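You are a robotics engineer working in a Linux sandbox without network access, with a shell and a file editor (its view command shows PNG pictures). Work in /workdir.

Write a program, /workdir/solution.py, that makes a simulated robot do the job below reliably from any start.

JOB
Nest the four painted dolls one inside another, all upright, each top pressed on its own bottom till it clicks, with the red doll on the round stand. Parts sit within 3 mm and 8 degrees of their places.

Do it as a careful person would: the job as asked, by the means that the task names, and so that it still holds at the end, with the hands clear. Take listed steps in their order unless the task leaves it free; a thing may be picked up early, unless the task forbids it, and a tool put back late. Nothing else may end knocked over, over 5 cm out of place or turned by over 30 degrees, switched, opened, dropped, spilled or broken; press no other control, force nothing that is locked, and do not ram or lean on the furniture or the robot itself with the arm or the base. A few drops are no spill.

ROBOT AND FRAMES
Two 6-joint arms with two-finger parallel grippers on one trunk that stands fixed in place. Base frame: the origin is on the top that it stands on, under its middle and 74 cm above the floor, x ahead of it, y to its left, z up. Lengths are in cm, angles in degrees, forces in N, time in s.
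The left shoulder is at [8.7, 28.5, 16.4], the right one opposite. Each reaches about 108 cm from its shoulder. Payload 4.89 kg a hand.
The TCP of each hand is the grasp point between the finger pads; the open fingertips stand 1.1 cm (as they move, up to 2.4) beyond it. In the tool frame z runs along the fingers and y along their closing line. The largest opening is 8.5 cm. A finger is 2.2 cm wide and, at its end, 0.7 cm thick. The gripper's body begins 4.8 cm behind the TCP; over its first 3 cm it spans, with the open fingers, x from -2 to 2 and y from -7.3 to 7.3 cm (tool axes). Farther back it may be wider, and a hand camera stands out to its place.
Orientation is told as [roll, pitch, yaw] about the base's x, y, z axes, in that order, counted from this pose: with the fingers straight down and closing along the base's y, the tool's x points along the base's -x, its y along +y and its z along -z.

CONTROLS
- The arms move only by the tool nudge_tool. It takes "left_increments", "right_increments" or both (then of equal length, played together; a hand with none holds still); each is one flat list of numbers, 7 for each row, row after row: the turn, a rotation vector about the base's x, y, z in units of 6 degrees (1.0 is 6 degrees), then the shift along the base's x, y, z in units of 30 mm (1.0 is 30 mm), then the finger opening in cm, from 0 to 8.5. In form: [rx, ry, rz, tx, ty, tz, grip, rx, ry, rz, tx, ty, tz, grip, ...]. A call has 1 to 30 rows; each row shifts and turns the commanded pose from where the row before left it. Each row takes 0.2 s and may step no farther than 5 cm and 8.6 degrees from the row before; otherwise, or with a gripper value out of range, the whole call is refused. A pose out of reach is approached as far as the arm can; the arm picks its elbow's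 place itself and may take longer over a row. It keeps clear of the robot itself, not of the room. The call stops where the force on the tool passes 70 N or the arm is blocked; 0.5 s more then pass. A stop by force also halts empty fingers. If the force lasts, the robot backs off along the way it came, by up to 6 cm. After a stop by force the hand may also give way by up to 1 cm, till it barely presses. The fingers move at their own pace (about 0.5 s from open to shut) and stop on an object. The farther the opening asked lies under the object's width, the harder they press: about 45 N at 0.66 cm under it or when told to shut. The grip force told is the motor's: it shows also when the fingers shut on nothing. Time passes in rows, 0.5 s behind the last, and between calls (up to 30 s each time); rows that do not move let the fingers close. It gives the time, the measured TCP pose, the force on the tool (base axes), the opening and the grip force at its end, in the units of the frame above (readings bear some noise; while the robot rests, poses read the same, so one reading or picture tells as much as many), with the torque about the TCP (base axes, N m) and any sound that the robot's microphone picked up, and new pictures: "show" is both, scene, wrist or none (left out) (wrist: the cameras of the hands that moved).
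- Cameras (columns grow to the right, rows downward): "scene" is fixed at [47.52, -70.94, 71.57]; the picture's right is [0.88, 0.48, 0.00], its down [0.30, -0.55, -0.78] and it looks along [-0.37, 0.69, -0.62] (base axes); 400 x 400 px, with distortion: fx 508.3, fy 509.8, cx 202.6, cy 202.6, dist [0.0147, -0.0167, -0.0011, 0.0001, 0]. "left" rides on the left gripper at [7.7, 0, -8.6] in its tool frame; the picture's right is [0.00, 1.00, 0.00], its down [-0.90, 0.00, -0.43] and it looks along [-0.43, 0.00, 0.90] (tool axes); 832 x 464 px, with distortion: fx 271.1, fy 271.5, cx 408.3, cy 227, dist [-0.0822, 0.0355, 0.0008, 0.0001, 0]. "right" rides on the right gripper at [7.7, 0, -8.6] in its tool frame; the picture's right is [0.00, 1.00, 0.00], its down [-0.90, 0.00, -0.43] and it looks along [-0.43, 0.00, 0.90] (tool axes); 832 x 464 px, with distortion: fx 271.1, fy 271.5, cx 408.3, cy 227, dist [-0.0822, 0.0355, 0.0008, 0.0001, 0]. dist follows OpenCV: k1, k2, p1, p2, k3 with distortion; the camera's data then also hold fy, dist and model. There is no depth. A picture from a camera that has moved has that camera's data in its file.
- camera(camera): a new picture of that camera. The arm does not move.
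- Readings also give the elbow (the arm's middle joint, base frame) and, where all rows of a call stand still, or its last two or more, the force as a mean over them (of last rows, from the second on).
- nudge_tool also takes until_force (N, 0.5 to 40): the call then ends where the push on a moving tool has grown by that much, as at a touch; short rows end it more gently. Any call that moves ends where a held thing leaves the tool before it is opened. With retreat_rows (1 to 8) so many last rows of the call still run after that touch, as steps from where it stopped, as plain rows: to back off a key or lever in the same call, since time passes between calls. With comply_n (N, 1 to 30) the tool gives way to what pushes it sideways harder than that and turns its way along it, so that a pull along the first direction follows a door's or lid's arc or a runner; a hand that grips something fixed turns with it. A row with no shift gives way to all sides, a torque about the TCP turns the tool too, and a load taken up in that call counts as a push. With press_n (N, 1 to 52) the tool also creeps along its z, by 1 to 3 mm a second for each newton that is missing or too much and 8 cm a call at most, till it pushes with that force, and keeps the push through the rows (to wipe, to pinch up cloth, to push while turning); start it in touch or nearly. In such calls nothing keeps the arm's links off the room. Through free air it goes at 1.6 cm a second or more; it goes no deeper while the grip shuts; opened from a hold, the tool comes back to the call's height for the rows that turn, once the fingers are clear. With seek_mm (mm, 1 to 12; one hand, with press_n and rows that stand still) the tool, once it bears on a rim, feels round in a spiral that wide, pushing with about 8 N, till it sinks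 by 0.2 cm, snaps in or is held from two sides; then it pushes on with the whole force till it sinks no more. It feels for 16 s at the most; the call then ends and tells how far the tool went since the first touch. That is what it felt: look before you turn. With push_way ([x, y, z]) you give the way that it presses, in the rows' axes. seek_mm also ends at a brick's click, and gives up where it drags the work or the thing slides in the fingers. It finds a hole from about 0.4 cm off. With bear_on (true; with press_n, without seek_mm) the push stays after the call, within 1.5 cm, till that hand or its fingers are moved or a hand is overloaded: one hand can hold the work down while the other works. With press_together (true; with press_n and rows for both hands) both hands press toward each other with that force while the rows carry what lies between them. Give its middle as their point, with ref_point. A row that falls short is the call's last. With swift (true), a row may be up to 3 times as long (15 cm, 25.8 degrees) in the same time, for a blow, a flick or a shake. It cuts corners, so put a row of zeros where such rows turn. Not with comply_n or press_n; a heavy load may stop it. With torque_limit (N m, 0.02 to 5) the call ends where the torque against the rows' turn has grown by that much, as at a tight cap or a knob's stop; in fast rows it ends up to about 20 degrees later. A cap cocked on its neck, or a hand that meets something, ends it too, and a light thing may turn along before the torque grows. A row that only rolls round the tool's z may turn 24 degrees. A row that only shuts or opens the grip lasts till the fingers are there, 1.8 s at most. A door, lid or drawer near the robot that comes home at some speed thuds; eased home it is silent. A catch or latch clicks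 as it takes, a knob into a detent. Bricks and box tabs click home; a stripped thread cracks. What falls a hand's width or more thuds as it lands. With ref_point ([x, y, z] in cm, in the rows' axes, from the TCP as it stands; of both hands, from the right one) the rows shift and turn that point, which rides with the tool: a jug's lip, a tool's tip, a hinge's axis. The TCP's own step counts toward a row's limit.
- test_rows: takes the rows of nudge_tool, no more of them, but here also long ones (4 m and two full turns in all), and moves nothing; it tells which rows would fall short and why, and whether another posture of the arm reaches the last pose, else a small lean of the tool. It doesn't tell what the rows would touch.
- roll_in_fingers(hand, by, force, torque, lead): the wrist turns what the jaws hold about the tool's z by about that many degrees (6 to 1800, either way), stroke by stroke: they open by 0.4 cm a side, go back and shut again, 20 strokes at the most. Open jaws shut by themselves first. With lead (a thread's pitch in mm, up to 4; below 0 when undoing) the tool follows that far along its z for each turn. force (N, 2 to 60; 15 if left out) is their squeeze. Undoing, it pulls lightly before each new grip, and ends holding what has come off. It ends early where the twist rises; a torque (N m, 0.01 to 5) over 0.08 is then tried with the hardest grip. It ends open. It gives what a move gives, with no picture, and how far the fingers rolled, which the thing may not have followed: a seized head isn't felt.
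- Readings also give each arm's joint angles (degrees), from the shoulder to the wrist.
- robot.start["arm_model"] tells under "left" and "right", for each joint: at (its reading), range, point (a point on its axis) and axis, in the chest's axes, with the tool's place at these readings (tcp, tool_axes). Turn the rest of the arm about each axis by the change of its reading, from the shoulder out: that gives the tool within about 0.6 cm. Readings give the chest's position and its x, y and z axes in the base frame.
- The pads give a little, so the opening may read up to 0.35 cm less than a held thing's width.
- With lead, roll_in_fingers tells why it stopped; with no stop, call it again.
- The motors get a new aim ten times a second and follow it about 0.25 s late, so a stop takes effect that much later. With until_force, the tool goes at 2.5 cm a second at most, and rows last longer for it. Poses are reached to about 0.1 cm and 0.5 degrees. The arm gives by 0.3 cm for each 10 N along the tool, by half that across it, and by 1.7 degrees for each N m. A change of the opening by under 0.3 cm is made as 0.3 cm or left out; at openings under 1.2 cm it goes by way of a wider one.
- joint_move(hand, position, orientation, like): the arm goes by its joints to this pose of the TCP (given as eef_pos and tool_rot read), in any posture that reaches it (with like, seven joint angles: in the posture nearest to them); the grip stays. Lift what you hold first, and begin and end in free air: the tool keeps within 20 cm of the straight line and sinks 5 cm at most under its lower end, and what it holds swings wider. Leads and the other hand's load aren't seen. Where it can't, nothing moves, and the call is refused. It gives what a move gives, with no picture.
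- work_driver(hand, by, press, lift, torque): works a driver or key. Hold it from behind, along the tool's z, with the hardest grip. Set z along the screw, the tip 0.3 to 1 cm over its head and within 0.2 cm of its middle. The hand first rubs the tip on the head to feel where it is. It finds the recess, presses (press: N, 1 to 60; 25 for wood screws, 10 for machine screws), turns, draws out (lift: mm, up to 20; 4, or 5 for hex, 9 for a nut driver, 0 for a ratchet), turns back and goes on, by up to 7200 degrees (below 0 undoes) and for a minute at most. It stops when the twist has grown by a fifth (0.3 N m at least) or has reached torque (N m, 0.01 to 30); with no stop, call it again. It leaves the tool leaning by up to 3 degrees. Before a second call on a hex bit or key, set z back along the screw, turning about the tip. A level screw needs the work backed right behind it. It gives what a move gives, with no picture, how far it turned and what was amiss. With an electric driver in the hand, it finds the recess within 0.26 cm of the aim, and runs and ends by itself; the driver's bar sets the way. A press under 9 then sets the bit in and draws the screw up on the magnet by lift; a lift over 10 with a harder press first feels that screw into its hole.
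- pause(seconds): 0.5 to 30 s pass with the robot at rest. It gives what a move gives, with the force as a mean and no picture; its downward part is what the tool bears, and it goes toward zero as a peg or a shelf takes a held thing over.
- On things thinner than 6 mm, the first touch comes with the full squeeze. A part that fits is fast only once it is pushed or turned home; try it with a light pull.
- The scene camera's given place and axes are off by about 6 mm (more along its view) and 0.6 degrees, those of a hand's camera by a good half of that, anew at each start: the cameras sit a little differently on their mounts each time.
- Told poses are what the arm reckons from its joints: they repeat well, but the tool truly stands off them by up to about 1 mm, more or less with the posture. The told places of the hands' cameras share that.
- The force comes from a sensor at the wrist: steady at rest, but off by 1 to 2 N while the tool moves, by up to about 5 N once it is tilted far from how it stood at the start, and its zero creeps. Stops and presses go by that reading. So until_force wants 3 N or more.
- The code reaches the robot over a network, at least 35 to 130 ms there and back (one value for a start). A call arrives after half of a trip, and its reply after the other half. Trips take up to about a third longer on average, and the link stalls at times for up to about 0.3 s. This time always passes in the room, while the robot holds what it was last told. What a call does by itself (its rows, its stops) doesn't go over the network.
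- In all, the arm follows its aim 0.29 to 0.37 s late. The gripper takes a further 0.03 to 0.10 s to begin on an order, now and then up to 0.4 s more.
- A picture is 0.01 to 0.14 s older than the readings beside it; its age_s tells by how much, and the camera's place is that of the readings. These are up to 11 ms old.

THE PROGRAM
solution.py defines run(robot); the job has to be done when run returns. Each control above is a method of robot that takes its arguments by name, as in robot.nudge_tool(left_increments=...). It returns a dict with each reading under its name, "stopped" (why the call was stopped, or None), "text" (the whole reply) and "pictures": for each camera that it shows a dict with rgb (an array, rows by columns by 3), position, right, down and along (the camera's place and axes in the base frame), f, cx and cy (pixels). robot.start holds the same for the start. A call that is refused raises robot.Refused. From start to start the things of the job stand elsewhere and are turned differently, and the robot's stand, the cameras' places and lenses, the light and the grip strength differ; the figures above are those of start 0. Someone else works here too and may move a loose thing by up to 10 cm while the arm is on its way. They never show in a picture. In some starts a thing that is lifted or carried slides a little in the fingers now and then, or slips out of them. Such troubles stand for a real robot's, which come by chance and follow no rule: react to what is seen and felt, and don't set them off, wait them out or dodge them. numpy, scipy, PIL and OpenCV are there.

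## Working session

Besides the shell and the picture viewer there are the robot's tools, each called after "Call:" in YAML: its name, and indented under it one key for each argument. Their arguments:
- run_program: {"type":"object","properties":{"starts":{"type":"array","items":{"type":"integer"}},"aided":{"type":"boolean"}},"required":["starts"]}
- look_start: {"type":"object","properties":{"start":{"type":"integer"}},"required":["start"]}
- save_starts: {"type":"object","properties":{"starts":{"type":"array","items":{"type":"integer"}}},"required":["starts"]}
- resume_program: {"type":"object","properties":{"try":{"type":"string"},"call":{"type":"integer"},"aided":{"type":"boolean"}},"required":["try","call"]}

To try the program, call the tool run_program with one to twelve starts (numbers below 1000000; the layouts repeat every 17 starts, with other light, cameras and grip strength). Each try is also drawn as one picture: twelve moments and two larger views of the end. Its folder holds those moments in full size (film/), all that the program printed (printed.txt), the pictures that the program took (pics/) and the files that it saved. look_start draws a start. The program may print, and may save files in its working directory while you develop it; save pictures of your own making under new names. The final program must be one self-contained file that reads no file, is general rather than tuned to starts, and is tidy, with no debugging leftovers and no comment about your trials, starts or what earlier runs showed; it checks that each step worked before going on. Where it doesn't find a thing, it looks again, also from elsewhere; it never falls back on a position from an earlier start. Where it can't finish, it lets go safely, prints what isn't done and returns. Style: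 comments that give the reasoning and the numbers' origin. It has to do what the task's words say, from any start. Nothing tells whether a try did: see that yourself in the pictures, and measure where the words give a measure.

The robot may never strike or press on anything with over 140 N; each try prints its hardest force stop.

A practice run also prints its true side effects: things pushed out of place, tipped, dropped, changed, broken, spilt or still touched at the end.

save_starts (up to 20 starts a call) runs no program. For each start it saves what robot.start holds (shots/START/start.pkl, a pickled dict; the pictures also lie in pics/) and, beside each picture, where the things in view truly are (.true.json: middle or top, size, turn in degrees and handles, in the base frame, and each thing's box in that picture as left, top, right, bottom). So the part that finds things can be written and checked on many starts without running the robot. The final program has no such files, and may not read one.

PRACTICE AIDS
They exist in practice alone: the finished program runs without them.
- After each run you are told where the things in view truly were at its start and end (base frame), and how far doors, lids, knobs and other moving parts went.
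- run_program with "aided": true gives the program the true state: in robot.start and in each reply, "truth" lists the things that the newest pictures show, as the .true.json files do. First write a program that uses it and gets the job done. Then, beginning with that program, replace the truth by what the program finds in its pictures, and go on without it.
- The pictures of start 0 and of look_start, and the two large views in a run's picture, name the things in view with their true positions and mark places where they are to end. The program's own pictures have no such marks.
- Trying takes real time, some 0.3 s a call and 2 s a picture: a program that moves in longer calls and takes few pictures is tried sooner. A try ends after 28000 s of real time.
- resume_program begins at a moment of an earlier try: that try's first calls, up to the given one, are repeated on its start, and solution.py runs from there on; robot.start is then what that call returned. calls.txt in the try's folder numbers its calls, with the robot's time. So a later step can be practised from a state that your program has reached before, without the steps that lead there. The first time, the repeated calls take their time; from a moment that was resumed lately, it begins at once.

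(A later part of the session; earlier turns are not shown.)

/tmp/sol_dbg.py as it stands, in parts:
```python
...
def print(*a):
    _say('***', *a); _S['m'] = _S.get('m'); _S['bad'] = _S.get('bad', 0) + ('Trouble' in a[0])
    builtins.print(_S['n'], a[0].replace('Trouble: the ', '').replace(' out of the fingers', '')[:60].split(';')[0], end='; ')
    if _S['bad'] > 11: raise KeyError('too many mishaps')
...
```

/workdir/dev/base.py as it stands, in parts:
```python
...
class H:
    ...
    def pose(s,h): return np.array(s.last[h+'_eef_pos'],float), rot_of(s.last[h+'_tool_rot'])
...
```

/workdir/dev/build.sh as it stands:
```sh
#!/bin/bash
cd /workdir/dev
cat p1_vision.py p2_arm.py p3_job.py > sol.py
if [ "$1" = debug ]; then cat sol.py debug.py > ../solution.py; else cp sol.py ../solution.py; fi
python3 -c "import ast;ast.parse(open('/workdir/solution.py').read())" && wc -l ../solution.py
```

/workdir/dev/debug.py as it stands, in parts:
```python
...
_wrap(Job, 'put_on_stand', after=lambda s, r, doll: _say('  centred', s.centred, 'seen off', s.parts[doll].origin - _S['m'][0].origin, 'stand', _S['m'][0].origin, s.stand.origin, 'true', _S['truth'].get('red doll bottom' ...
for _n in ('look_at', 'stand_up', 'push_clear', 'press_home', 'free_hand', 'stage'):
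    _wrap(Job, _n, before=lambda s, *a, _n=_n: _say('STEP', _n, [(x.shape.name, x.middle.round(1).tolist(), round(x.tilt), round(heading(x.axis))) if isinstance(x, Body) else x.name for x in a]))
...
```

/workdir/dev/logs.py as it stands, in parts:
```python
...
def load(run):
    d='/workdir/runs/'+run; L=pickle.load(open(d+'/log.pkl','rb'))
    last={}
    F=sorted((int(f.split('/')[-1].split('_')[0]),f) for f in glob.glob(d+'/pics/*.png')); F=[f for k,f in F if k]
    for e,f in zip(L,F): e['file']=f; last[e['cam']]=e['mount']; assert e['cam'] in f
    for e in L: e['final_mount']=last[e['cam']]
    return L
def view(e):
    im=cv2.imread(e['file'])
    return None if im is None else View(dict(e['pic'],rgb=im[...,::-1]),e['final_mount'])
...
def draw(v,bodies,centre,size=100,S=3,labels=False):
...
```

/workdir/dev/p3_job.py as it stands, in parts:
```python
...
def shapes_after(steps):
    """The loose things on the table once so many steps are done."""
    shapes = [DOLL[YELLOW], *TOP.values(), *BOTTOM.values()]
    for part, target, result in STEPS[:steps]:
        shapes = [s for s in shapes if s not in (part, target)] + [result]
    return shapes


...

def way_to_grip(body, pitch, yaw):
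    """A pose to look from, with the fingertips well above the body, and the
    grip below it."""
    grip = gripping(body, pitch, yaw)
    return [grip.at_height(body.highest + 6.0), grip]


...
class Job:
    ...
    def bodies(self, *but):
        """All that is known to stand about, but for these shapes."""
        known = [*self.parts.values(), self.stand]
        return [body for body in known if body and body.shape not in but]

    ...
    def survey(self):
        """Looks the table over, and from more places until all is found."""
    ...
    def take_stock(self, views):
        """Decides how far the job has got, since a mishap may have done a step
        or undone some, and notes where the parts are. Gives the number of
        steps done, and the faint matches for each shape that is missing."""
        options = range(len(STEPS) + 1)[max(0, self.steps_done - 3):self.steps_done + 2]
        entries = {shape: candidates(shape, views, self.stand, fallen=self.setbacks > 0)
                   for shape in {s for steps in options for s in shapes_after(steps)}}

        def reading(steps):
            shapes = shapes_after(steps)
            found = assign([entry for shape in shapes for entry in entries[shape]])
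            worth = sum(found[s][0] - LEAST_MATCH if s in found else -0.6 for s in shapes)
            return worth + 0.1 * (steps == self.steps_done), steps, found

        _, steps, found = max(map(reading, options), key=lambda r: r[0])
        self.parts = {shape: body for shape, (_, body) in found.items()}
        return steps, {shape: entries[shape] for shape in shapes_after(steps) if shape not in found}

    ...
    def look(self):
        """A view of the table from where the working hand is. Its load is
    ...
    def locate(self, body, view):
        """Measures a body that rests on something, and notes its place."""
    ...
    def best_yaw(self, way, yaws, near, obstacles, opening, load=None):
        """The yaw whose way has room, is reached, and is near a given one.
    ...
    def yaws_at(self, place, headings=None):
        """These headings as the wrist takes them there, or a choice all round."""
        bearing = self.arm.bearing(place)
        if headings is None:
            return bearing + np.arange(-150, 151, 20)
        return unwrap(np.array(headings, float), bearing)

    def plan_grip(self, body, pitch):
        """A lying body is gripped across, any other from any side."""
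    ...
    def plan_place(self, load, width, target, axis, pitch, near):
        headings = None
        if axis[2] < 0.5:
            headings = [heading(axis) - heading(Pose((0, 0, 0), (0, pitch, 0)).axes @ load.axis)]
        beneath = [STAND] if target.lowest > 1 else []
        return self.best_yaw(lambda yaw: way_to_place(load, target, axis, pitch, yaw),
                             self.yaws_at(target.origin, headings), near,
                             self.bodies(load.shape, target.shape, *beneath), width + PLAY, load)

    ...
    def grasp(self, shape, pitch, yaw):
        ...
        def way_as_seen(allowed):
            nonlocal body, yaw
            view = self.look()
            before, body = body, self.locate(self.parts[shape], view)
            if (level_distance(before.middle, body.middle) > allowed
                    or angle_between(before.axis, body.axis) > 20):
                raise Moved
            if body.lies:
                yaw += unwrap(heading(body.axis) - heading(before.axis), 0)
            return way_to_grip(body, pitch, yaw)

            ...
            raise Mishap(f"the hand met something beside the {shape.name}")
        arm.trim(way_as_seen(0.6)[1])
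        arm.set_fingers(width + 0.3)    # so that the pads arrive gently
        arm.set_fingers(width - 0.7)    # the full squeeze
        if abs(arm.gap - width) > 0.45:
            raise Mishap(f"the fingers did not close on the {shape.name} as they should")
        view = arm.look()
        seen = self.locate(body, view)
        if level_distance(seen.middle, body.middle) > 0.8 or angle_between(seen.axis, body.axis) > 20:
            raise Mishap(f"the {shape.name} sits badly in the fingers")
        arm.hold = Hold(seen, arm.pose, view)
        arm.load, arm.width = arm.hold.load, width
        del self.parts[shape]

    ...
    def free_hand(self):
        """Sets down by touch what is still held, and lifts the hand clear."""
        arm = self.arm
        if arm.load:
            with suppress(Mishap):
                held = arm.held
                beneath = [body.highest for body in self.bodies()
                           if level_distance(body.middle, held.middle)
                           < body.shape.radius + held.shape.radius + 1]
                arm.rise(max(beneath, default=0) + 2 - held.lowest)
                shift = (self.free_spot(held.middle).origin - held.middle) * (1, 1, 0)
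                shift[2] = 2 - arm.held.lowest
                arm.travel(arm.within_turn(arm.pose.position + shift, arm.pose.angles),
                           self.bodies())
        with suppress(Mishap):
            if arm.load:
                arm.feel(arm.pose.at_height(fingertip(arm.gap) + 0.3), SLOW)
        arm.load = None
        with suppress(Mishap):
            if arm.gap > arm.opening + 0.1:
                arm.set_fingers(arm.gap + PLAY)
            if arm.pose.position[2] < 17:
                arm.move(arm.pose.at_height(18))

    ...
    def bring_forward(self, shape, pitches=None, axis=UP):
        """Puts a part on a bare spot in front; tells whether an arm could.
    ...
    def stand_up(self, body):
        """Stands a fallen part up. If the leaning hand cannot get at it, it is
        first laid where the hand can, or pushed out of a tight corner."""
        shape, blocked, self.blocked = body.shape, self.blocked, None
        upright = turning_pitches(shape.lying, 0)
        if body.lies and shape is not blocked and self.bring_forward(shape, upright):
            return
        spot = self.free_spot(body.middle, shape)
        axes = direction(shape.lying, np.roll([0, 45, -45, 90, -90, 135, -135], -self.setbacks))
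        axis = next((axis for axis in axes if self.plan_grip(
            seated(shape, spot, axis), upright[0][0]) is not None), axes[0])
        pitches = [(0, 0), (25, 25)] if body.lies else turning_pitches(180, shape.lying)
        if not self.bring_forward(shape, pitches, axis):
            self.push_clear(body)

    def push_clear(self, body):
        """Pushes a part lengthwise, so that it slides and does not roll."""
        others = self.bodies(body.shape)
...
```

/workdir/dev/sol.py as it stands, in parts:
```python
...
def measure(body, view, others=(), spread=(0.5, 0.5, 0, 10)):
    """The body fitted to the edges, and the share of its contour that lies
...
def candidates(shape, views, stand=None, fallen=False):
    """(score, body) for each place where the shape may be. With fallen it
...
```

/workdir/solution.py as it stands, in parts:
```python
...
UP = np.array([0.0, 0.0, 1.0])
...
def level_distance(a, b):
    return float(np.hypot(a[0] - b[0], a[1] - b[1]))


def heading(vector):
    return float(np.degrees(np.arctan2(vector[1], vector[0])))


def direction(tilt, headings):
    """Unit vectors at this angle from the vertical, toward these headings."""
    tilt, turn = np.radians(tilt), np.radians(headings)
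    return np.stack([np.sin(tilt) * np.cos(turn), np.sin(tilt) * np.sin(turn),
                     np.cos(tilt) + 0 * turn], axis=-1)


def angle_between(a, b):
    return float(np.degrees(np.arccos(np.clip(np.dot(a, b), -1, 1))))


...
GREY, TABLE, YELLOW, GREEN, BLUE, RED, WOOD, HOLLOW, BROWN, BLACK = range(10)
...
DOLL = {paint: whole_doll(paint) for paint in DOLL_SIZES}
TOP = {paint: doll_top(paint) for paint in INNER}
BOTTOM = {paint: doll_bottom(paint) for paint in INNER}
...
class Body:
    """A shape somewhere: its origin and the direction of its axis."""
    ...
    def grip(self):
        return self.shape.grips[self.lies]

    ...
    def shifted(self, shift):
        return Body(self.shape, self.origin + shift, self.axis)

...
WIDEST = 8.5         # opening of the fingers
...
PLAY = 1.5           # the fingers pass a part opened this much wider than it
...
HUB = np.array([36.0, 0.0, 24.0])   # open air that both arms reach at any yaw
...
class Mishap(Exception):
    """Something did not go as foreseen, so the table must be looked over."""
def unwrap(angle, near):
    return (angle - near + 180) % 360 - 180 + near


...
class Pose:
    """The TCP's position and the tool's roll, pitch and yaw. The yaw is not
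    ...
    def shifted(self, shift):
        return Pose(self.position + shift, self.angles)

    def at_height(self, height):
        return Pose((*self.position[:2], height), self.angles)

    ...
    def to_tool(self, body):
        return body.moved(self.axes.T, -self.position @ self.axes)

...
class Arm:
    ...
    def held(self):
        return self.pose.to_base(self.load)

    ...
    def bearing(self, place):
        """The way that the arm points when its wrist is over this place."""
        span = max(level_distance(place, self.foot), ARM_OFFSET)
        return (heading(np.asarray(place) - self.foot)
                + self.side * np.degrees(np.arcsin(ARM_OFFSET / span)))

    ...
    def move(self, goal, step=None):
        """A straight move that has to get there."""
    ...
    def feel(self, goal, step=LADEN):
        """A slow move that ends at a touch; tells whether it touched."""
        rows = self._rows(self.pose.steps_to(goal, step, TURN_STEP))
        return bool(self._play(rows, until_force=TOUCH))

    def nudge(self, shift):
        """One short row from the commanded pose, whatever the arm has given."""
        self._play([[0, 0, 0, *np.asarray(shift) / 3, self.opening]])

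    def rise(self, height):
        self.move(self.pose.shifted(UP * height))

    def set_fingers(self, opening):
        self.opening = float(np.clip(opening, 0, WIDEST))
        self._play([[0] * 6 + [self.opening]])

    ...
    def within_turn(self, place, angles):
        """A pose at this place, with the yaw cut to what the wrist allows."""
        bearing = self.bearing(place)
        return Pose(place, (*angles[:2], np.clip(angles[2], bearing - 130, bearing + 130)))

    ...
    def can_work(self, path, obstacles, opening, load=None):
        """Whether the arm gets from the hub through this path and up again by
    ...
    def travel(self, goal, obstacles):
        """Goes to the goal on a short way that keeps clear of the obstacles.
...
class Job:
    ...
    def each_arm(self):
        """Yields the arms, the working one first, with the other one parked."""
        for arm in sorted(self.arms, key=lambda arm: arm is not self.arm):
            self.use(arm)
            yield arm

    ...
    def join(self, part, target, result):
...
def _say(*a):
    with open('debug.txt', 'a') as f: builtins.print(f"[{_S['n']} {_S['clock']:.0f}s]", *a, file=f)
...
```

```bash
cd /workdir/dev; sed -i 's/if axis\[2\] < 0.5:/if abs(axis[2]) < 0.5:/' p3_job.py
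cat > scen_b.py <<'E'

# ---- scenario: a bottom is first laid on its side or turned over
_next = Job.next_step; _st = {'k': 0}
def _next_b(self):
    k = int(abs(self.arm.robot.start['pictures']['scene']['position'][0]) * 1000)
    if _st['k'] < 3:
        shape = BOTTOM[(GREEN, BLUE, RED)[k % 3]] if k % 5 < 3 else (DOLL[YELLOW], TOP[BLUE], TOP[GREEN])[k % 3]
        _say('STEP scenario', shape.name)
        b = self.parts[shape]
        if not b.lies:
            if level_distance(b.origin, HUB) > 22: self.bring_forward(shape)
            ok = any(self.bring_forward(shape, [(shape.lying - 42, -42)], a) for a in direction(shape.lying, [-135, 135, 90, -90]))
            _say('STEP scenario laid', ok)
        if k % 5 >= 3:
            _st['k'] = 3
            self.push_clear(self.parts[shape]); self.push_clear(self.parts[shape])
            return
        def pg(body, pitch):
            return self.best_yaw(lambda yaw: way_to_grip(body, pitch, yaw), self.yaws_at(body.middle, [heading(body.axis) + 180]), self.arm.pose.angles[2], self.bodies(body.shape), body.grip.width + PLAY)
        self.plan_grip = pg; _st['k'] += 1
        try: ok = self.bring_forward(shape, [(52, -43)], -UP)
        finally: del self.plan_grip
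        _say('STEP scenario inverted', ok); _st['k'] = 3
        raise Mishap('test')
    return _next(self)
Job.next_step = _next_b
E
./build.sh debug; cat scen_b.py >> ../solution.py
```

```text
1741 ../solution.py
```

Call:
run_program:
  starts: [129,131,132,133,134,135,136,137]
  aided: true

```text
start 129: the program ran to its end; ended at 671 s after 589 calls; force stops 0; side effects: none; picture: runs/024_start129/film.png
truly, at the start (base frame, cm): red doll bottom middle [16.6, -2.0, 2.7], turned -7.0 degrees; blue doll bottom middle [40.4, 19.4, 2.2], turned 106.0 degrees; green doll bottom middle [41.8, 2.3, 1.6], turned -162.0 degrees; little yellow doll middle [26.6, -0.9, 2.0], turned 51.0 degrees; green doll top middle [30.4, 30.5, 1.9], turned 84.0 degrees; blue doll top middle [40.7, -22.8, 2.7], turned 13.0 degrees; red doll top middle [28.3, 21.4, 3.4], turned -54.0 degrees
truly, at the end (base frame, cm): red doll bottom middle [30.5, 10.0, 4.3], turned -12.0 degrees; blue doll bottom middle [30.5, 10.0, 4.2], turned 153.0 degrees; green doll bottom middle [30.5, 10.0, 4.0], turned -130.0 degrees; green doll top middle [30.5, 10.0, 7.1], turned 118.0 degrees; blue doll top middle [30.5, 10.0, 8.5], turned 36.0 degrees; red doll top middle [30.5, 10.0, 10.0], turned -61.0 degrees
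117 blue bottom slipped; 169 blue bottom has turned in the fingers; 208 Trouble: test; 369 green doll slipped; 589 The dolls are nested and on the stand.;

start 131: the program ran to its end; ended at 659 s after 550 calls; force stops 0; side effects: none; picture: runs/024_start131/film.png
truly, at the start (base frame, cm): red doll bottom middle [22.8, 9.8, 2.7], turned -94.0 degrees; blue doll bottom middle [29.6, 21.7, 2.2], turned -98.0 degrees; green doll bottom middle [36.8, 14.6, 1.6], turned 37.0 degrees; little yellow doll middle [9.1, -6.0, 2.0], turned -52.0 degrees; green doll top middle [39.8, 21.2, 1.9], turned -72.0 degrees; blue doll top middle [34.4, -20.6, 2.7], turned 166.0 degrees; red doll top middle [44.9, -7.4, 3.4], turned -143.0 degrees
truly, at the end (base frame, cm): red doll bottom middle [30.5, 0.0, 4.3], turned -96.0 degrees; red doll top middle [30.5, 0.0, 10.0], turned -146.0 degrees
112 Trouble: cannot get at the bare table; 173 green bottom has turned in the fingers; 218 Trouble: test; 550 The dolls are nested and on the stand.;

start 132: the program ran to its end; ended at 758 s after 688 calls; force stops 0; side effects: none; picture: runs/024_start132/film.png
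truly, at the start (base frame, cm): red doll bottom middle [52.2, -23.5, 2.7], turned 154.0 degrees; blue doll bottom middle [35.0, -16.3, 2.2], turned 143.0 degrees; green doll bottom middle [24.6, 0.3, 1.6], turned -63.0 degrees; little yellow doll middle [24.9, -13.8, 2.0], turned -56.0 degrees; green doll top middle [18.1, 3.3, 1.9], turned 14.0 degrees; blue doll top middle [14.5, -22.0, 2.7], turned -80.0 degrees; red doll top middle [29.0, 21.9, 3.4], turned -63.0 degrees
truly, at the end (base frame, cm): red doll bottom middle [30.5, -5.0, 4.3], turned -68.0 degrees; red doll top middle [30.5, -5.0, 10.0], turned -78.0 degrees
193 red bottom slipped; 271 Trouble: test; 621 red doll slipped; 688 The dolls are nested and on the stand.;

start 133: the program ran to its end; ended at 700 s after 786 calls; force stops 0; side effects: none; picture: runs/024_start133/film.png
truly, at the start (base frame, cm): red doll bottom middle [12.4, -2.8, 2.7], turned 27.0 degrees; blue doll bottom middle [32.2, -12.7, 2.2], turned 172.0 degrees; green doll bottom middle [5.3, -25.0, 1.6], turned 170.0 degrees; little yellow doll middle [36.9, -5.4, 2.0], turned -110.0 degrees; green doll top middle [30.2, 14.1, 1.9], turned 156.0 degrees; blue doll top middle [22.6, -9.9, 2.7], turned 4.0 degrees; red doll top middle [24.4, 35.7, 3.4], turned -139.0 degrees
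truly, at the end (base frame, cm): red doll bottom middle [30.5, -0.1, 4.3], turned -65.0 degrees; red doll top middle [30.5, -0.1, 10.0], turned -168.0 degrees
238 Trouble: test; 786 The dolls are nested and on the stand.;

start 134: the program ran to its end; ended at 677 s after 731 calls; force stops 0; side effects: none; picture: runs/024_start134/film.png
truly, at the start (base frame, cm): red doll bottom middle [38.4, -7.8, 2.7], turned 125.0 degrees; blue doll bottom middle [46.0, 18.2, 2.2], turned 163.0 degrees; green doll bottom middle [31.4, -17.2, 1.6], turned -117.0 degrees; little yellow doll middle [40.2, 20.2, 2.0], turned 135.0 degrees; green doll top middle [23.1, 36.1, 1.9], turned -152.0 degrees; blue doll top middle [13.8, -21.3, 2.7], turned 54.0 degrees; red doll top middle [13.1, 9.5, 3.4], turned -107.0 degrees
truly, at the end (base frame, cm): red doll bottom middle [30.5, 5.0, 4.3], turned 122.0 degrees; red doll top middle [30.5, 5.0, 10.0], turned -135.0 degrees
107 A part has moved; 150 Trouble: test; 582 red top slipped; 731 The dolls are nested and on the stand.;

start 135: the program ran to its end; ended at 660 s after 611 calls; force stops 0; side effects: none; picture: runs/024_start135/film.png
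truly, at the start (base frame, cm): red doll bottom middle [36.6, -4.2, 2.7], turned -14.0 degrees; blue doll bottom middle [25.5, 14.0, 2.2], turned 27.0 degrees; green doll bottom middle [14.4, -2.9, 1.6], turned -146.0 degrees; little yellow doll middle [21.1, -6.3, 2.0], turned 141.0 degrees; green doll top middle [41.2, 4.6, 1.9], turned -129.0 degrees; blue doll top middle [27.1, -14.4, 2.7], turned 148.0 degrees; red doll top middle [15.0, 12.0, 3.4], turned 134.0 degrees
truly, at the end (base frame, cm): red doll bottom middle [25.5, 0.0, 4.3], turned 135.0 degrees; blue doll bottom middle [25.4, 0.1, 4.2], turned 18.0 degrees; green doll bottom middle [25.3, 0.1, 4.0], turned -175.0 degrees; little yellow doll middle [25.3, 0.1, 4.8], turned -157.0 degrees; green doll top middle [25.3, 0.1, 7.1], turned -160.0 degrees; blue doll top middle [25.4, 0.1, 8.5], turned 127.0 degrees; red doll top middle [25.5, 0.0, 10.0], turned 115.0 degrees
161 Trouble: cannot get at the bare table; 233 Trouble: test; 611 The dolls are nested and on the stand.;

start 136: the program ran to its end; ended at 956 s after 1173 calls; force stops 0; side effects: none; picture: runs/024_start136/film.png
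truly, at the start (base frame, cm): red doll bottom middle [34.9, 6.0, 2.7], turned -97.0 degrees; blue doll bottom middle [26.9, 2.2, 2.2], turned 79.0 degrees; green doll bottom middle [23.4, 28.6, 1.6], turned 115.0 degrees; little yellow doll middle [-7.2, 37.2, 2.0], turned 125.0 degrees; green doll top middle [28.0, -14.3, 1.9], turned 82.0 degrees; blue doll top middle [1.1, 17.8, 2.7], turned 45.0 degrees; red doll top middle [9.3, -5.3, 3.4], turned 163.0 degrees; paint brush middle [56.0, -26.0, 0.6], turned -15.0 degrees; painted wooden egg middle [55.0, 58.0, 3.5], turned -90.0 degrees; paint pot middle [55.0, -40.0, 2.6], turned -90.0 degrees
truly, at the end (base frame, cm): red doll bottom middle [40.1, 14.9, 2.8], turned -59.0 degrees; blue doll bottom middle [26.9, 2.2, 2.2], turned 79.0 degrees; green doll bottom middle [23.4, 28.6, 1.6], turned 115.0 degrees; little yellow doll middle [-7.2, 37.2, 2.0], turned 125.0 degrees; green doll top middle [28.0, -14.3, 1.9], turned 82.0 degrees; blue doll top middle [1.1, 17.8, 2.7], turned 45.0 degrees; red doll top middle [9.3, -5.3, 3.4], turned 163.0 degrees
184 Trouble: test; 313 Trouble: no arm reaches the yellow doll; 403 Trouble: no arm reaches the yellow doll; 492 Trouble: no arm reaches the yellow doll; 579 Trouble: no arm reaches the yellow doll; 667 Trouble: no arm reaches the yellow doll; 754 Trouble: no arm reaches the yellow doll; 809 red bottom slipped; 908 Trouble: no arm reaches the yellow doll; 997 Trouble: no arm reaches the yellow doll; 1087 Trouble: no arm reaches the yellow doll; 1173 Trouble: no arm reaches the yellow doll; EXC KeyError('too many mishaps')

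start 137: the program ran to its end; ended at 561 s after 489 calls; force stops 0; side effects: none; picture: runs/024_start137/film.png
truly, at the start (base frame, cm): red doll bottom middle [40.8, 0.6, 2.7], turned 121.0 degrees; blue doll bottom middle [22.7, 13.3, 2.2], turned 142.0 degrees; green doll bottom middle [38.0, -26.5, 1.6], turned 85.0 degrees; little yellow doll middle [45.0, -11.5, 2.0], turned -88.0 degrees; green doll top middle [28.9, 28.5, 1.9], turned 100.0 degrees; blue doll top middle [24.1, -18.9, 2.7], turned 10.0 degrees; red doll top middle [34.2, 20.9, 3.4], turned -33.0 degrees
truly, at the end (base frame, cm): red doll bottom middle [30.5, 5.0, 4.3], turned 118.0 degrees; red doll top middle [30.5, 5.0, 10.0], turned -37.0 degrees
120 blue bottom has turned in the fingers; 159 Trouble: test; 489 The dolls are nested and on the stand.;
```

```bash
cd /workdir; grep -E '\*\*\*|STEP|NOT|Error|lower False|PLAN|stock|calib' runs/024_start136/debug.txt | sed -E 's/ [0-9]+s\]/]/; s/; looking.*//; s/stopped None//' | cut -c1-130 | tr -s ' ' | head -30; grep -H -m3 'PLAN yellow' runs/01[5-8]_start{0,102,119}/debug.txt 2>/dev/null | cut -c1-150; awk '$1>250 && $1<315' runs/024_start136/tests.txt | cut -c1-170 | head -30
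```

```text
[40] calibrated left [0.2 0.15 0.04] [ 0.01 -0.08 -0.07] [14.49 10.04 0. ]
[84] calibrated right [0.2 0.14 0.33] [ 0.01 -0.32 -0.06] [14.49 10.07 0. ]
[109] stock 0 missing [] [('green top', [27.9, -14.2, 1.9], 0, 0.73), ('red top', [9.1, -5.1, 3.4], 0, 0.7), ('blue bottom', [26.8
[109] STEP scenario red bottom
[111] PLAN red bottom -> bare table [38. 8. 0.] left [ 43. -4. -42.] tests 30
[146] STEP scenario laid True
[148] PLAN red bottom -> bare table [38. 8. 0.] left [ 52. 46. -43.] tests 35
[184] STEP scenario inverted True
[184] *** Trouble: test
[184] STEP free_hand []
[212] stock 0 missing [] [('green top', [27.9, -14.3, 1.9], 0, 0.71), ('red top', [9.0, -5.2, 3.4], 0, 0.69), ('blue bottom', [26.
[212] STEP stand_up [('red bottom', [37.8, 8.0, 2.7], 180, 165)]
[216] PLAN red bottom -> bare table [38. 12. 0.] right [ 63. 15. -32.] tests 47
[249] STEP stand_up [('yellow doll', [-7.9, 38.3, 1.0], 93, -59)]
[258] PLAN yellow doll -> bare table [26. 18. 0.] left None tests 56
[265] PLAN yellow doll -> bare table [26. 18. 0.] right None tests 63
[265] STEP push_clear [('yellow doll', [-7.9, 38.3, 1.0], 93, -59)]
[313] *** Trouble: no arm reaches the yellow doll
[313] STEP free_hand []
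[339] stock 0 missing [] [('green top', [27.8, -14.2, 1.9], 0, 0.71), ('red top', [9.1, -5.0, 3.4], 0, 0.68), ('blue bottom', [26.
[339] STEP stand_up [('yellow doll', [-7.8, 38.3, 1.0], 93, -56)]
[347] PLAN yellow doll -> bare table [26. 18. 0.] left None tests 121
[355] PLAN yellow doll -> bare table [26. 18. 0.] right None tests 129
[355] STEP push_clear [('yellow doll', [-7.8, 38.3, 1.0], 93, -56)]
[403] *** Trouble: no arm reaches the yellow doll
[403] STEP free_hand []
[428] stock 0 missing [] [('green top', [27.9, -14.2, 1.9], 0, 0.71), ('red top', [9.0, -5.1, 3.4], 0, 0.69), ('blue bottom', [26.
[428] STEP stand_up [('yellow doll', [-7.8, 38.2, 1.0], 93, -59)]
[436] PLAN yellow doll -> bare table [26. 18. 0.] left None tests 187
[444] PLAN yellow doll -> bare table [26. 18. 0.] right None tests 195
runs/015_start0/debug.txt:[145 128s] PLAN yellow doll -> green bottom [23.26 28.53  0.  ] right None tests 61
runs/015_start0/debug.txt:[177 128s] PLAN yellow doll -> bare table [26. 18.  0.] right [ 25. 220.  25.] tests 93
runs/015_start0/debug.txt:[259 207s] PLAN yellow doll -> green bottom [23.26 28.53  0.  ] left None tests 133
runs/017_start102/debug.txt:[144 133s] PLAN yellow doll -> green bottom [23.36 28.44  0.  ] right None tests 61
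runs/017_start102/debug.txt:[176 133s] PLAN yellow doll -> bare table [26. 18.  0.] right [ 25. 220.  25.] tests 93
runs/017_start102/debug.txt:[261 221s] PLAN yellow doll -> green bottom [23.36 28.44  0.  ] left None tests 133
runs/018_start119/debug.txt:[145 126s] PLAN yellow doll -> green bottom [23.34 28.52  0.  ] right None tests 61
runs/018_start119/debug.txt:[177 126s] PLAN yellow doll -> bare table [26. 18.  0.] right [ 25. 220.  25.] tests 93
runs/018_start119/debug.txt:[261 206s] PLAN yellow doll -> green bottom [23.34 28.52  0.  ] left None tests 133
251 right hand would fall short: row 7, 8, 9, 10, 11, 12, 13, 14, 15, 16, 17, 18 (row 7: the arm would meet the other arm; short by 8.8 cm and 0.0 degrees; no clear postu
252 every row is in reach
256 left hand would fall short: row 7, 8, 9, 10, 11, 12, 13, 14, 15, 16, 17, 18 (row 7: the arm would meet the robot's body; short by 13.7 cm and 0.0 degrees; no clear po
257 left hand would fall short: row 7, 8, 9, 10, 11, 12, 13, 14, 15, 16, 17, 18 (row 7: the arm would meet the robot's body; short by 13.5 cm and 0.0 degrees; no clear po
258 left hand would fall short: row 7, 8, 9, 10, 11, 12, 13, 14, 15, 16, 17, 18 (row 7: the arm would meet the robot's body; short by 14.1 cm and 0.0 degrees; no clear po
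259 every row is in reach
260 left hand would fall short: row 7, 8, 9, 10, 11, 12, 13, 14, 15, 16, 17, 18 (row 7: the arm would meet the robot's body; short by 25.5 cm and 0.0 degrees; no clear po
261 left hand would fall short: row 10, 11, 12, 13, 14, 15, 16, 17, 18, 19, 20, 21 (row 10: joint 6 at its end (1 is at the shoulder); short by 22.9 cm and 27.0 degrees; 
262 left hand would fall short: row 7, 8, 9, 10, 11, 12, 13, 14, 15, 16, 17, 18 (row 7: the arm would meet the robot's body; short by 17.6 cm and 0.0 degrees; no clear po
263 right hand would fall short: row 5, 6, 7, 8, 9, 10, 11, 12, 13, 14, 15, 16 (row 5: the arm would meet the other arm; short by 14.2 cm and 0.0 degrees; another posture
264 right hand would fall short: row 8, 9, 10, 11, 12, 13, 14, 15, 16, 17, 18, 19 (row 8: the arm would meet the other arm; short by 14.0 cm and 0.0 degrees; another post
265 right hand would fall short: row 5, 6, 7, 8, 9, 10, 11, 12, 13, 14, 15, 16 (row 5: the arm would meet the other arm; short by 11.0 cm and 0.0 degrees; no clear postur
266 right hand would fall short: row 5, 6, 7, 8, 9, 10, 11, 12, 13, 14, 15, 16, 17 (row 5: the arm would meet the other arm; short by 3.4 cm and 0.0 degrees; another post
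267 right hand would fall short: row 10, 13 (row 10: the arm would meet the other arm; short by 1.1 cm and 0.0 degrees; another posture of the arm reaches the last pose)
268 right hand would fall short: row 8, 9, 10, 11, 12, 13, 14, 15, 16, 17, 18, 19, 20 (row 8: the arm would meet the other arm; short by 3.1 cm and 0.0 degrees; another p
269 right hand would fall short: row 9, 10, 11, 12, 13, 14, 15, 16, 17, 18, 19, 20, 21 (row 9: the arm would meet the other arm; short by 6.2 cm and 3.0 degrees; no clear
270 right hand would fall short: row 5, 6, 7, 8, 9, 10, 11, 12, 13, 14, 15, 16 (row 5: the arm would meet the robot's body; short by 9.1 cm and 0.0 degrees; another postu
271 right hand would fall short: row 10, 13 (row 10: the arm would meet the robot's body; short by 1.2 cm and 0.0 degrees; another posture of the arm reaches the last pos
272 right hand would fall short: row 8, 9, 10, 11, 12, 13, 14, 15, 16, 17, 18, 19 (row 8: the arm would meet the robot's body; short by 9.1 cm and 0.0 degrees; another po
273 right hand would fall short: row 9, 10, 11, 12, 13, 14, 15, 16, 17, 18, 19, 20, 21 (row 9: the arm would meet the other arm; short by 9.2 cm and 7.0 degrees; another 
274 right hand would fall short: row 5, 6, 7, 8, 9, 10, 11, 12, 13, 14, 15, 16 (row 5: the arm would meet the other arm; short by 11.6 cm and 0.0 degrees; another posture
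275 right hand would fall short: row 7, 8, 9, 10, 11, 12, 13, 14, 15, 16, 17, 18 (row 7: the arm would meet the other arm; short by 9.9 cm and 0.0 degrees; another postur
276 right hand would fall short: row 8, 9, 10, 11, 12, 13, 14, 15, 16, 17, 18, 19 (row 8: the arm would meet the other arm; short by 11.5 cm and 0.0 degrees; another post
277 right hand would fall short: row 9, 10, 11, 12, 13, 14, 15, 16, 17, 18, 19, 20, 21 (row 9: the arm would meet the other arm; short by 11.5 cm and 12.0 degrees; anothe
278 right hand would fall short: row 5, 6, 7, 8, 9, 10, 11, 12, 13, 14, 15, 16 (row 5: the arm would meet the other arm; short by 20.8 cm and 0.0 degrees; another posture
279 right hand would fall short: row 7, 8, 9, 10, 11, 12, 13, 14, 15, 16, 17, 18 (row 7: the arm would meet the other arm; short by 19.4 cm and 0.0 degrees; another postu
280 right hand would fall short: row 8, 9, 10, 11, 12, 13, 14, 15, 16, 17, 18, 19 (row 8: the arm would meet the other arm; short by 20.6 cm and 0.0 degrees; another post
281 right hand would fall short: row 9, 10, 11, 12, 13, 14, 15, 16, 17, 18, 19, 20 (row 9: the arm would meet the robot's body; short by 21.4 cm and 19.0 degrees; another
282 right hand would fall short: row 5, 6, 7, 8, 9, 10, 11, 12, 13, 14, 15, 16 (row 5: the arm would meet the other arm; short by 25.2 cm and 0.0 degrees; another posture
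283 right hand would fall short: row 6, 7, 8, 9, 10, 11, 12, 13, 14, 15, 16, 17 (row 6: the arm would meet the robot's body; short by 21.9 cm and 0.0 degrees; another pos
```

```bash
cd /workdir; for s in 129 131 132 133 134 135 137; do echo == $s; grep -E '\*\*\*|STEP|NOT|Error|lower False' runs/024_start$s/debug.txt | sed -E 's/ [0-9]+s\]/]/; s/; looking.*//; s/stopped None//; s/STEP //; s/\*\*\* (Trouble: )?//' | grep -v free_hand | cut -c1-80 | tr '\n' '|' | tr -s ' '; echo; done
```

```text
== 129
[94] scenario blue bottom|[117] the blue bottom slipped out of the fingers|[146] scenario blue bottom|[169] the blue bottom has turned in the fingers|[202] scenario blue bottom|[208] scenario inverted False|[208] test|[233] stand_up [('blue bottom', [44.2, 20.0, 2.2], 85, -133)]|[369] the green doll slipped out of the fingers|[589] The dolls are nested and on the stand.|
== 131
[95] scenario green bottom|[112] cannot get at the bare table|[146] scenario green bottom|[173] the green bottom has turned in the fingers|[206] look_at [('green bottom', [35.6, 12.7, 1.6], 85, -139)]|[212] seek True|[212] scenario green bottom|[218] scenario inverted False|[218] test|[243] look_at [('green bottom', [35.7, 12.6, 1.6], 85, -146)]|[249] seek True|[249] stand_up [('green bottom', [35.8, 12.8, 1.6], 85, -143)]|[550] The dolls are nested and on the stand.|
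== 132
[95] scenario red bottom|[171] scenario laid True|[193] the red bottom slipped out of the fingers|[221] scenario red bottom|[233] scenario laid False|[271] scenario inverted True|[271] test|[299] stand_up [('red bottom', [46.0, -19.8, 2.7], 180, 172)]|[342] stand_up [('red bottom', [45.2, -16.0, 2.8], 85, 91)]|[621] the red doll slipped out of the fingers|[688] The dolls are nested and on the stand.|
== 133
[95] scenario red bottom|[188] scenario laid True|[238] scenario inverted True|[238] test|[267] stand_up [('red bottom', [26.1, -19.8, 2.7], 180, -170)]|[318] stand_up [('red bottom', [39.6, -19.7, 2.8], 85, 46)]|[592] stage ['red top']|[786] The dolls are nested and on the stand.|
== 134
[95] scenario blue bottom|[107] A part has moved; planning anew.|[107] scenario blue bottom|[144] scenario laid True|[150] scenario inverted False|[150] test|[176] stand_up [('blue bottom', [46.0, 12.1, 2.2], 85, -136)]|[287] stage ['green top']|[582] the red top slipped out of the fingers|[610] stand_up [('red top', [-1.4, 18.6, 2.2], 103, -39)]|[731] The dolls are nested and on the stand.|
== 135
[99] scenario red bottom|[142] scenario laid True|[161] cannot get at the bare table|[194] scenario red bottom|[233] scenario inverted True|[233] test|[268] stand_up [('red bottom', [39.9, -10.1, 2.7], 180, 167)]|[306] stand_up [('red bottom', [39.7, -14.2, 2.8], 85, -46)]|[611] The dolls are nested and on the stand.|
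== 137
[95] scenario blue bottom|[120] the blue bottom has turned in the fingers|[153] scenario blue bottom|[159] scenario inverted False|[159] test|[184] stand_up [('blue bottom', [41.9, 12.2, 2.2], 85, -138)]|[489] The dolls are nested and on the stand.|
```

```bash
cd /workdir/dev; ./build.sh >/dev/null; cat >> ../solution.py <<'E'

def run(robot):
    job = Job(robot); out = []
    for arm in job.each_arm():
        arm.travel(arm.within_turn(HUB, (0, 0, 0)), [])
        for x, y in ((-7, 37), (-2, 30), (1, 18), (8, 29), (15, 25), (16, 33), (20, 37), (19, 45), (25, 36), (-8, 8)):
            line = f'{arm.name[0]} {x:3} {y:3} '
            for pitch in (0, 25, 45):
                line += f' p{pitch} '
                for h in range(0, 360, 30):
                    yaw = job.yaws_at(np.array([x, y, 0]), [h])[0]
                    g = Pose((x, y, 2.6), (0, pitch, yaw))
                    ok = abs(yaw - arm.bearing(g.position)) < 165 and arm.can_work([g.at_height(9), g], [], 4)
                    line += '#' if ok else '.'
            out.append(line)
    open('map.txt', 'w').write('\n'.join(out) + '\n')
E
```

```text
(no output)
```

Call:
run_program:
  starts: [136]
  aided: true

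```text
start 136: the program ran to its end; ended at 104 s after 674 calls; force stops 0; side effects: none; picture: runs/025_start136/film.png
truly, at the start (base frame, cm): red doll bottom middle [34.9, 6.0, 2.7], turned -97.0 degrees; blue doll bottom middle [26.9, 2.2, 2.2], turned 79.0 degrees; green doll bottom middle [23.4, 28.6, 1.6], turned 115.0 degrees; little yellow doll middle [-7.2, 37.2, 2.0], turned 125.0 degrees; green doll top middle [28.0, -14.3, 1.9], turned 82.0 degrees; blue doll top middle [1.1, 17.8, 2.7], turned 45.0 degrees; red doll top middle [9.3, -5.3, 3.4], turned 163.0 degrees; paint brush middle [56.0, -26.0, 0.6], turned -15.0 degrees; painted wooden egg middle [55.0, 58.0, 3.5], turned -90.0 degrees; paint pot middle [55.0, -40.0, 2.6], turned -90.0 degrees
truly, at the end (base frame, cm): red doll bottom middle [34.9, 6.0, 2.7], turned -97.0 degrees; blue doll bottom middle [26.9, 2.2, 2.2], turned 79.0 degrees; green doll bottom middle [23.4, 28.6, 1.6], turned 115.0 degrees; little yellow doll middle [-7.2, 37.2, 2.0], turned 125.0 degrees; green doll top middle [28.0, -14.3, 1.9], turned 82.0 degrees; blue doll top middle [1.1, 17.8, 2.7], turned 45.0 degrees; red doll top middle [9.3, -5.3, 3.4], turned 163.0 degrees; paint brush middle [56.0, -26.0, 0.6], turned -15.0 degrees
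```

```bash
cd /workdir; cat $(ls -d runs/*_start136 | tail -1)/map.txt
```

```text
l  -7  37  p0 ............ p25 ............ p45 .......#....
l  -2  30  p0 ............ p25 ............ p45 .......##...
l   1  18  p0 ............ p25 ......###### p45 ......#...##
l   8  29  p0 ............ p25 ............ p45 .........#..
l  15  25  p0 ............ p25 ........#### p45 #.......####
l  16  33  p0 ............ p25 ............ p45 ...........#
l  20  37  p0 ............ p25 ............ p45 #.........##
l  19  45  p0 ............ p25 ............ p45 ##..........
l  25  36  p0 ............ p25 ##........## p45 ##.......###
l  -8   8  p0 ............ p25 ............ p45 ............
r  -7  37  p0 ............ p25 ........#... p45 ............
r  -2  30  p0 .##......... p25 .......#.... p45 ............
r   1  18  p0 ..........## p25 ######.....# p45 #...##....##
r   8  29  p0 ............ p25 ............ p45 ............
r  15  25  p0 ............ p25 .......#..#. p45 .........###
r  16  33  p0 ............ p25 ............ p45 ............
r  20  37  p0 ............ p25 ............ p45 ............
r  19  45  p0 ............ p25 ............ p45 ............
r  25  36  p0 ............ p25 ............ p45 ............
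r  -8   8  p0 ............ p25 ...#........ p45 ...#........
```

```bash
cd /workdir/dev; ./build.sh debug >/dev/null; OMP_NUM_THREADS=1 python3 - <<'E'
from logs import *
L=load('024_start136'); E=[e for e in L if 184<e['n']<=212]; V=[view(e) for e in E]; print([e['n'] for e in E])
C=sorted(candidates(DOLL[YELLOW],V,None,True),key=lambda x:-x[0])[:8]
for s,b in C: print(round(s,2),b.middle,round(b.tilt),[round(measure(b,v)[1],2) for v in V])
print([p for p in E[0]['parts'] if 'yellow' in p[0]])
ims=[np.vstack([draw(v,[C[0][1]],[-7.2,37.2,2],50,4),draw(v,[],[-7.2,37.2,2],50,4,True)]) for v in V]
cv2.imwrite('v.png',np.hstack(ims))
E
```

```text
[193, 198, 207, 212]
0.41 [-7.89 38.32  1.  ] 93 [0.0, 0.0, 0.0, np.float64(0.62)]
0.4 [-8.   38.38  1.  ] 93 [0.0, 0.0, 0.0, np.float64(0.6)]
0.4 [-7.93 38.32  1.  ] 93 [0.0, 0.0, 0.0, np.float64(0.62)]
0.38 [-7.32 37.28  2.  ] 0 [0.0, 0.0, 0.0, np.float64(0.98)]
0.18 [54.9 59.8  1. ] 93 [np.float64(0.57), np.float64(0.23), 0.0, 0.0]
0.12 [55.15 58.99  2.  ] 0 [np.float64(0.55), 0.0, 0.0, 0.0]
0.12 [55.15 58.81  1.  ] 93 [np.float64(0.43), 0.0, 0.0, 0.0]
0.11 [55.18 58.77  1.  ] 93 [np.float64(0.43), 0.0, 0.0, 0.0]
[('yellow doll', array([-7.34, 37.44,  0.  ]), array([ 0., -0.,  1.]))]
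```

View /workdir/dev/v.png

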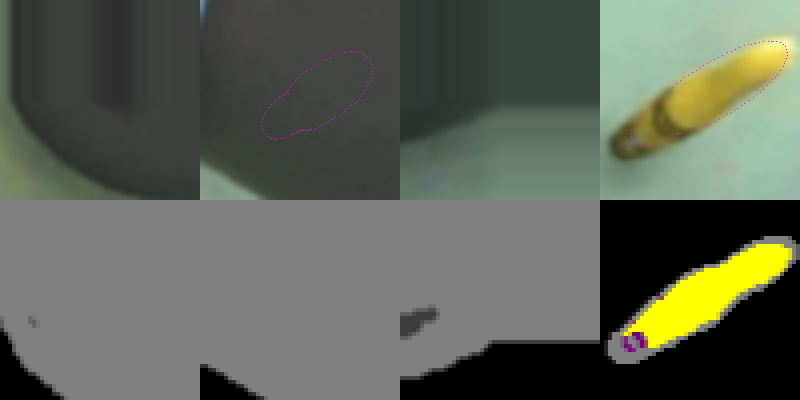

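```bash
cd /workdir/dev; python3 - <<'E'
p=open('p3_job.py').read()
def rep(a,b):
    global p
    assert p.count(a)==1,a
    p=p.replace(a,b)
rep('''def way_to_grip(body, pitch, yaw):
''','''def swivelled(body, yaw):
    """A lying body as fingers at this yaw will turn it when they close."""
    axis = direction(body.tilt, yaw + 180 * (abs(unwrap(yaw - heading(body.axis), 0)) > 90))
    return Body(body.shape, body.middle - axis * body.shape.height / 2, axis)


def has_moved(before, after, allowed):
    return (level_distance(before.middle, after.middle) > allowed
            or angle_between(before.axis, after.axis) > 20)


def way_to_grip(body, pitch, yaw):
''')
rep('''            if (level_distance(before.middle, body.middle) > allowed
                    or angle_between(before.axis, body.axis) > 20):
                raise Moved
''','''            if has_moved(before, body, allowed):
                raise Moved
''')
rep('''        if level_distance(seen.middle, body.middle) > 0.8 or angle_between(seen.axis, body.axis) > 20:
''','''        if has_moved(body, seen, 0.8):
''')
rep('''        entries = {shape: candidates(shape, views, self.stand, fallen=self.setbacks > 0)
                   for shape in {s for steps in options for s in shapes_after(steps)}}

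        def reading(steps):
''','''        entries = {shape: candidates(shape, views, self.stand, fallen=self.setbacks > 0)
                   for shape in {s for steps in options for s in shapes_after(steps)}}
        # One slanting view cannot tell standing from lying; memory breaks the tie.
        for shape in entries.keys() & self.parts.keys():
            entries[shape] = [(score * (1.0 if has_moved(self.parts[shape], body, 1.0) else 1.25),
                               body) for score, body in entries[shape]]

        def reading(steps):
''')
rep('''                arm.rise(max(beneath, default=0) + 2 - held.lowest)
''','''                arm.rise(max(0, max(beneath, default=0) + 2 - held.lowest))
''')
rep('''        """Stands a fallen part up. If the leaning hand cannot get at it, it is
        first laid where the hand can, or pushed out of a tight corner."""
''','''        """Stands a fallen part up. If the leaning hand cannot get at it, it is
        first laid where the hand can, or at least got out of its corner."""
''')
rep('''        if not self.bring_forward(shape, pitches, axis):
            self.push_clear(body)

    def push_clear(self, body):
''','''        if not (self.bring_forward(shape, pitches, axis) or self.fetch(body)):
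            self.push_clear(body)

    def fetch(self, body):
        """Takes a lying part at whatever angle an arm reaches it, as near an
        arm's foot there are few, and lays it down in the open."""
        opening = min(WIDEST, np.hypot(body.shape.height, 2 * body.shape.radius) + 1)
        for arm, pitch in ((arm, pitch) for arm in self.each_arm() for pitch in (0, 25, 45)):
            def way(yaw):
                return way_to_grip(swivelled(body, yaw), pitch, yaw)

            yaw = self.best_yaw(way, self.yaws_at(body.middle), arm.pose.angles[2],
                                self.bodies(), opening)
            if yaw is None:
                continue
            above, grip = way(yaw)
            arm.travel(above, self.bodies())
            arm.set_fingers(opening)
            if has_moved(body, self.locate(body, self.look()), 1.0):
                raise Moved
            if arm.feel(grip):
                raise Mishap(f"the hand met something beside the {body.shape.name}")
            arm.set_fingers(body.grip.width - 0.7)
            arm.load, arm.width = arm.pose.to_tool(swivelled(body, yaw)), body.grip.width
            del self.parts[body.shape]
            arm.move(above)
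            self.free_hand()
            self.survey()
            return True
        return False

    def push_clear(self, body):
''')
open('p3_job.py','w').write(p)
d=open('debug.py').read()
d=d.replace("('look_at', 'stand_up',","('look_at', 'fetch', 'stand_up',")
open('debug.py','w').write(d)
E
cat > scen_c.py <<'E'

# ---- scenario: a part is toppled, and then has to be pushed and fetched
_next = Job.next_step; _st = {'k': 0}
def _next_c(self):
    k = int(abs(self.arm.robot.start['pictures']['scene']['position'][0]) * 1000)
    Y = self.parts.get(DOLL[YELLOW])
    if _st['k'] == 0 and Y.origin[0] < 0:
        _st['k'] = 9; self.setbacks = 0
        for arm in self.each_arm():
            for pitch in (25, 45):
                yaw = self.plan_grip(Y, pitch)
                if yaw is not None: break
            if yaw is not None: break
        _say('STEP scenario topple', arm.name, pitch, yaw)
        above, grip = way_to_grip(Y, pitch, yaw)
        arm.travel(above, self.bodies()); arm.set_fingers(3.2); arm.move(grip.shifted(UP * 0.4))
        arm.nudge(grip.axes[:, 1] * 3.0 * (-1) ** k); arm.move(above)
        raise Mishap('test')
    shape = (DOLL[YELLOW], TOP[BLUE], TOP[GREEN], TOP[RED], BOTTOM[GREEN])[k % 5]
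    if _st['k'] == 0:
        b = self.parts[shape]; _say('STEP scenario', shape.name)
        if not b.lies:
            if level_distance(b.origin, HUB) > 22: self.bring_forward(shape)
            ok = any(self.bring_forward(shape, [(shape.lying - 42, -42)], a) for a in direction(shape.lying, [-135, 135, 90, -90]))
            _say('STEP scenario laid', ok)
        _st['k'] = 1; self.setbacks = 1
        return
    if _st['k'] < 5 and self.parts[shape].lies:
        _st['k'] += 1
        if _st['k'] < 4: self.push_clear(self.parts[shape])
        else:
            ya = self.yaws_at
            self.yaws_at = lambda place, headings=None: ya(place, heading(self.parts[shape].axis) + (50 if _st['k'] == 4 else 85) * np.array([1, -1, 1, -1]) + [0, 0, 180, 180])
            try: _say('STEP scenario fetched', self.fetch(self.parts[shape]))
            finally: del self.yaws_at
        return
    return _next(self)
Job.next_step = _next_c
E
./build.sh debug; cat scen_c.py >> ../solution.py
```

```text
1783 ../solution.py
```

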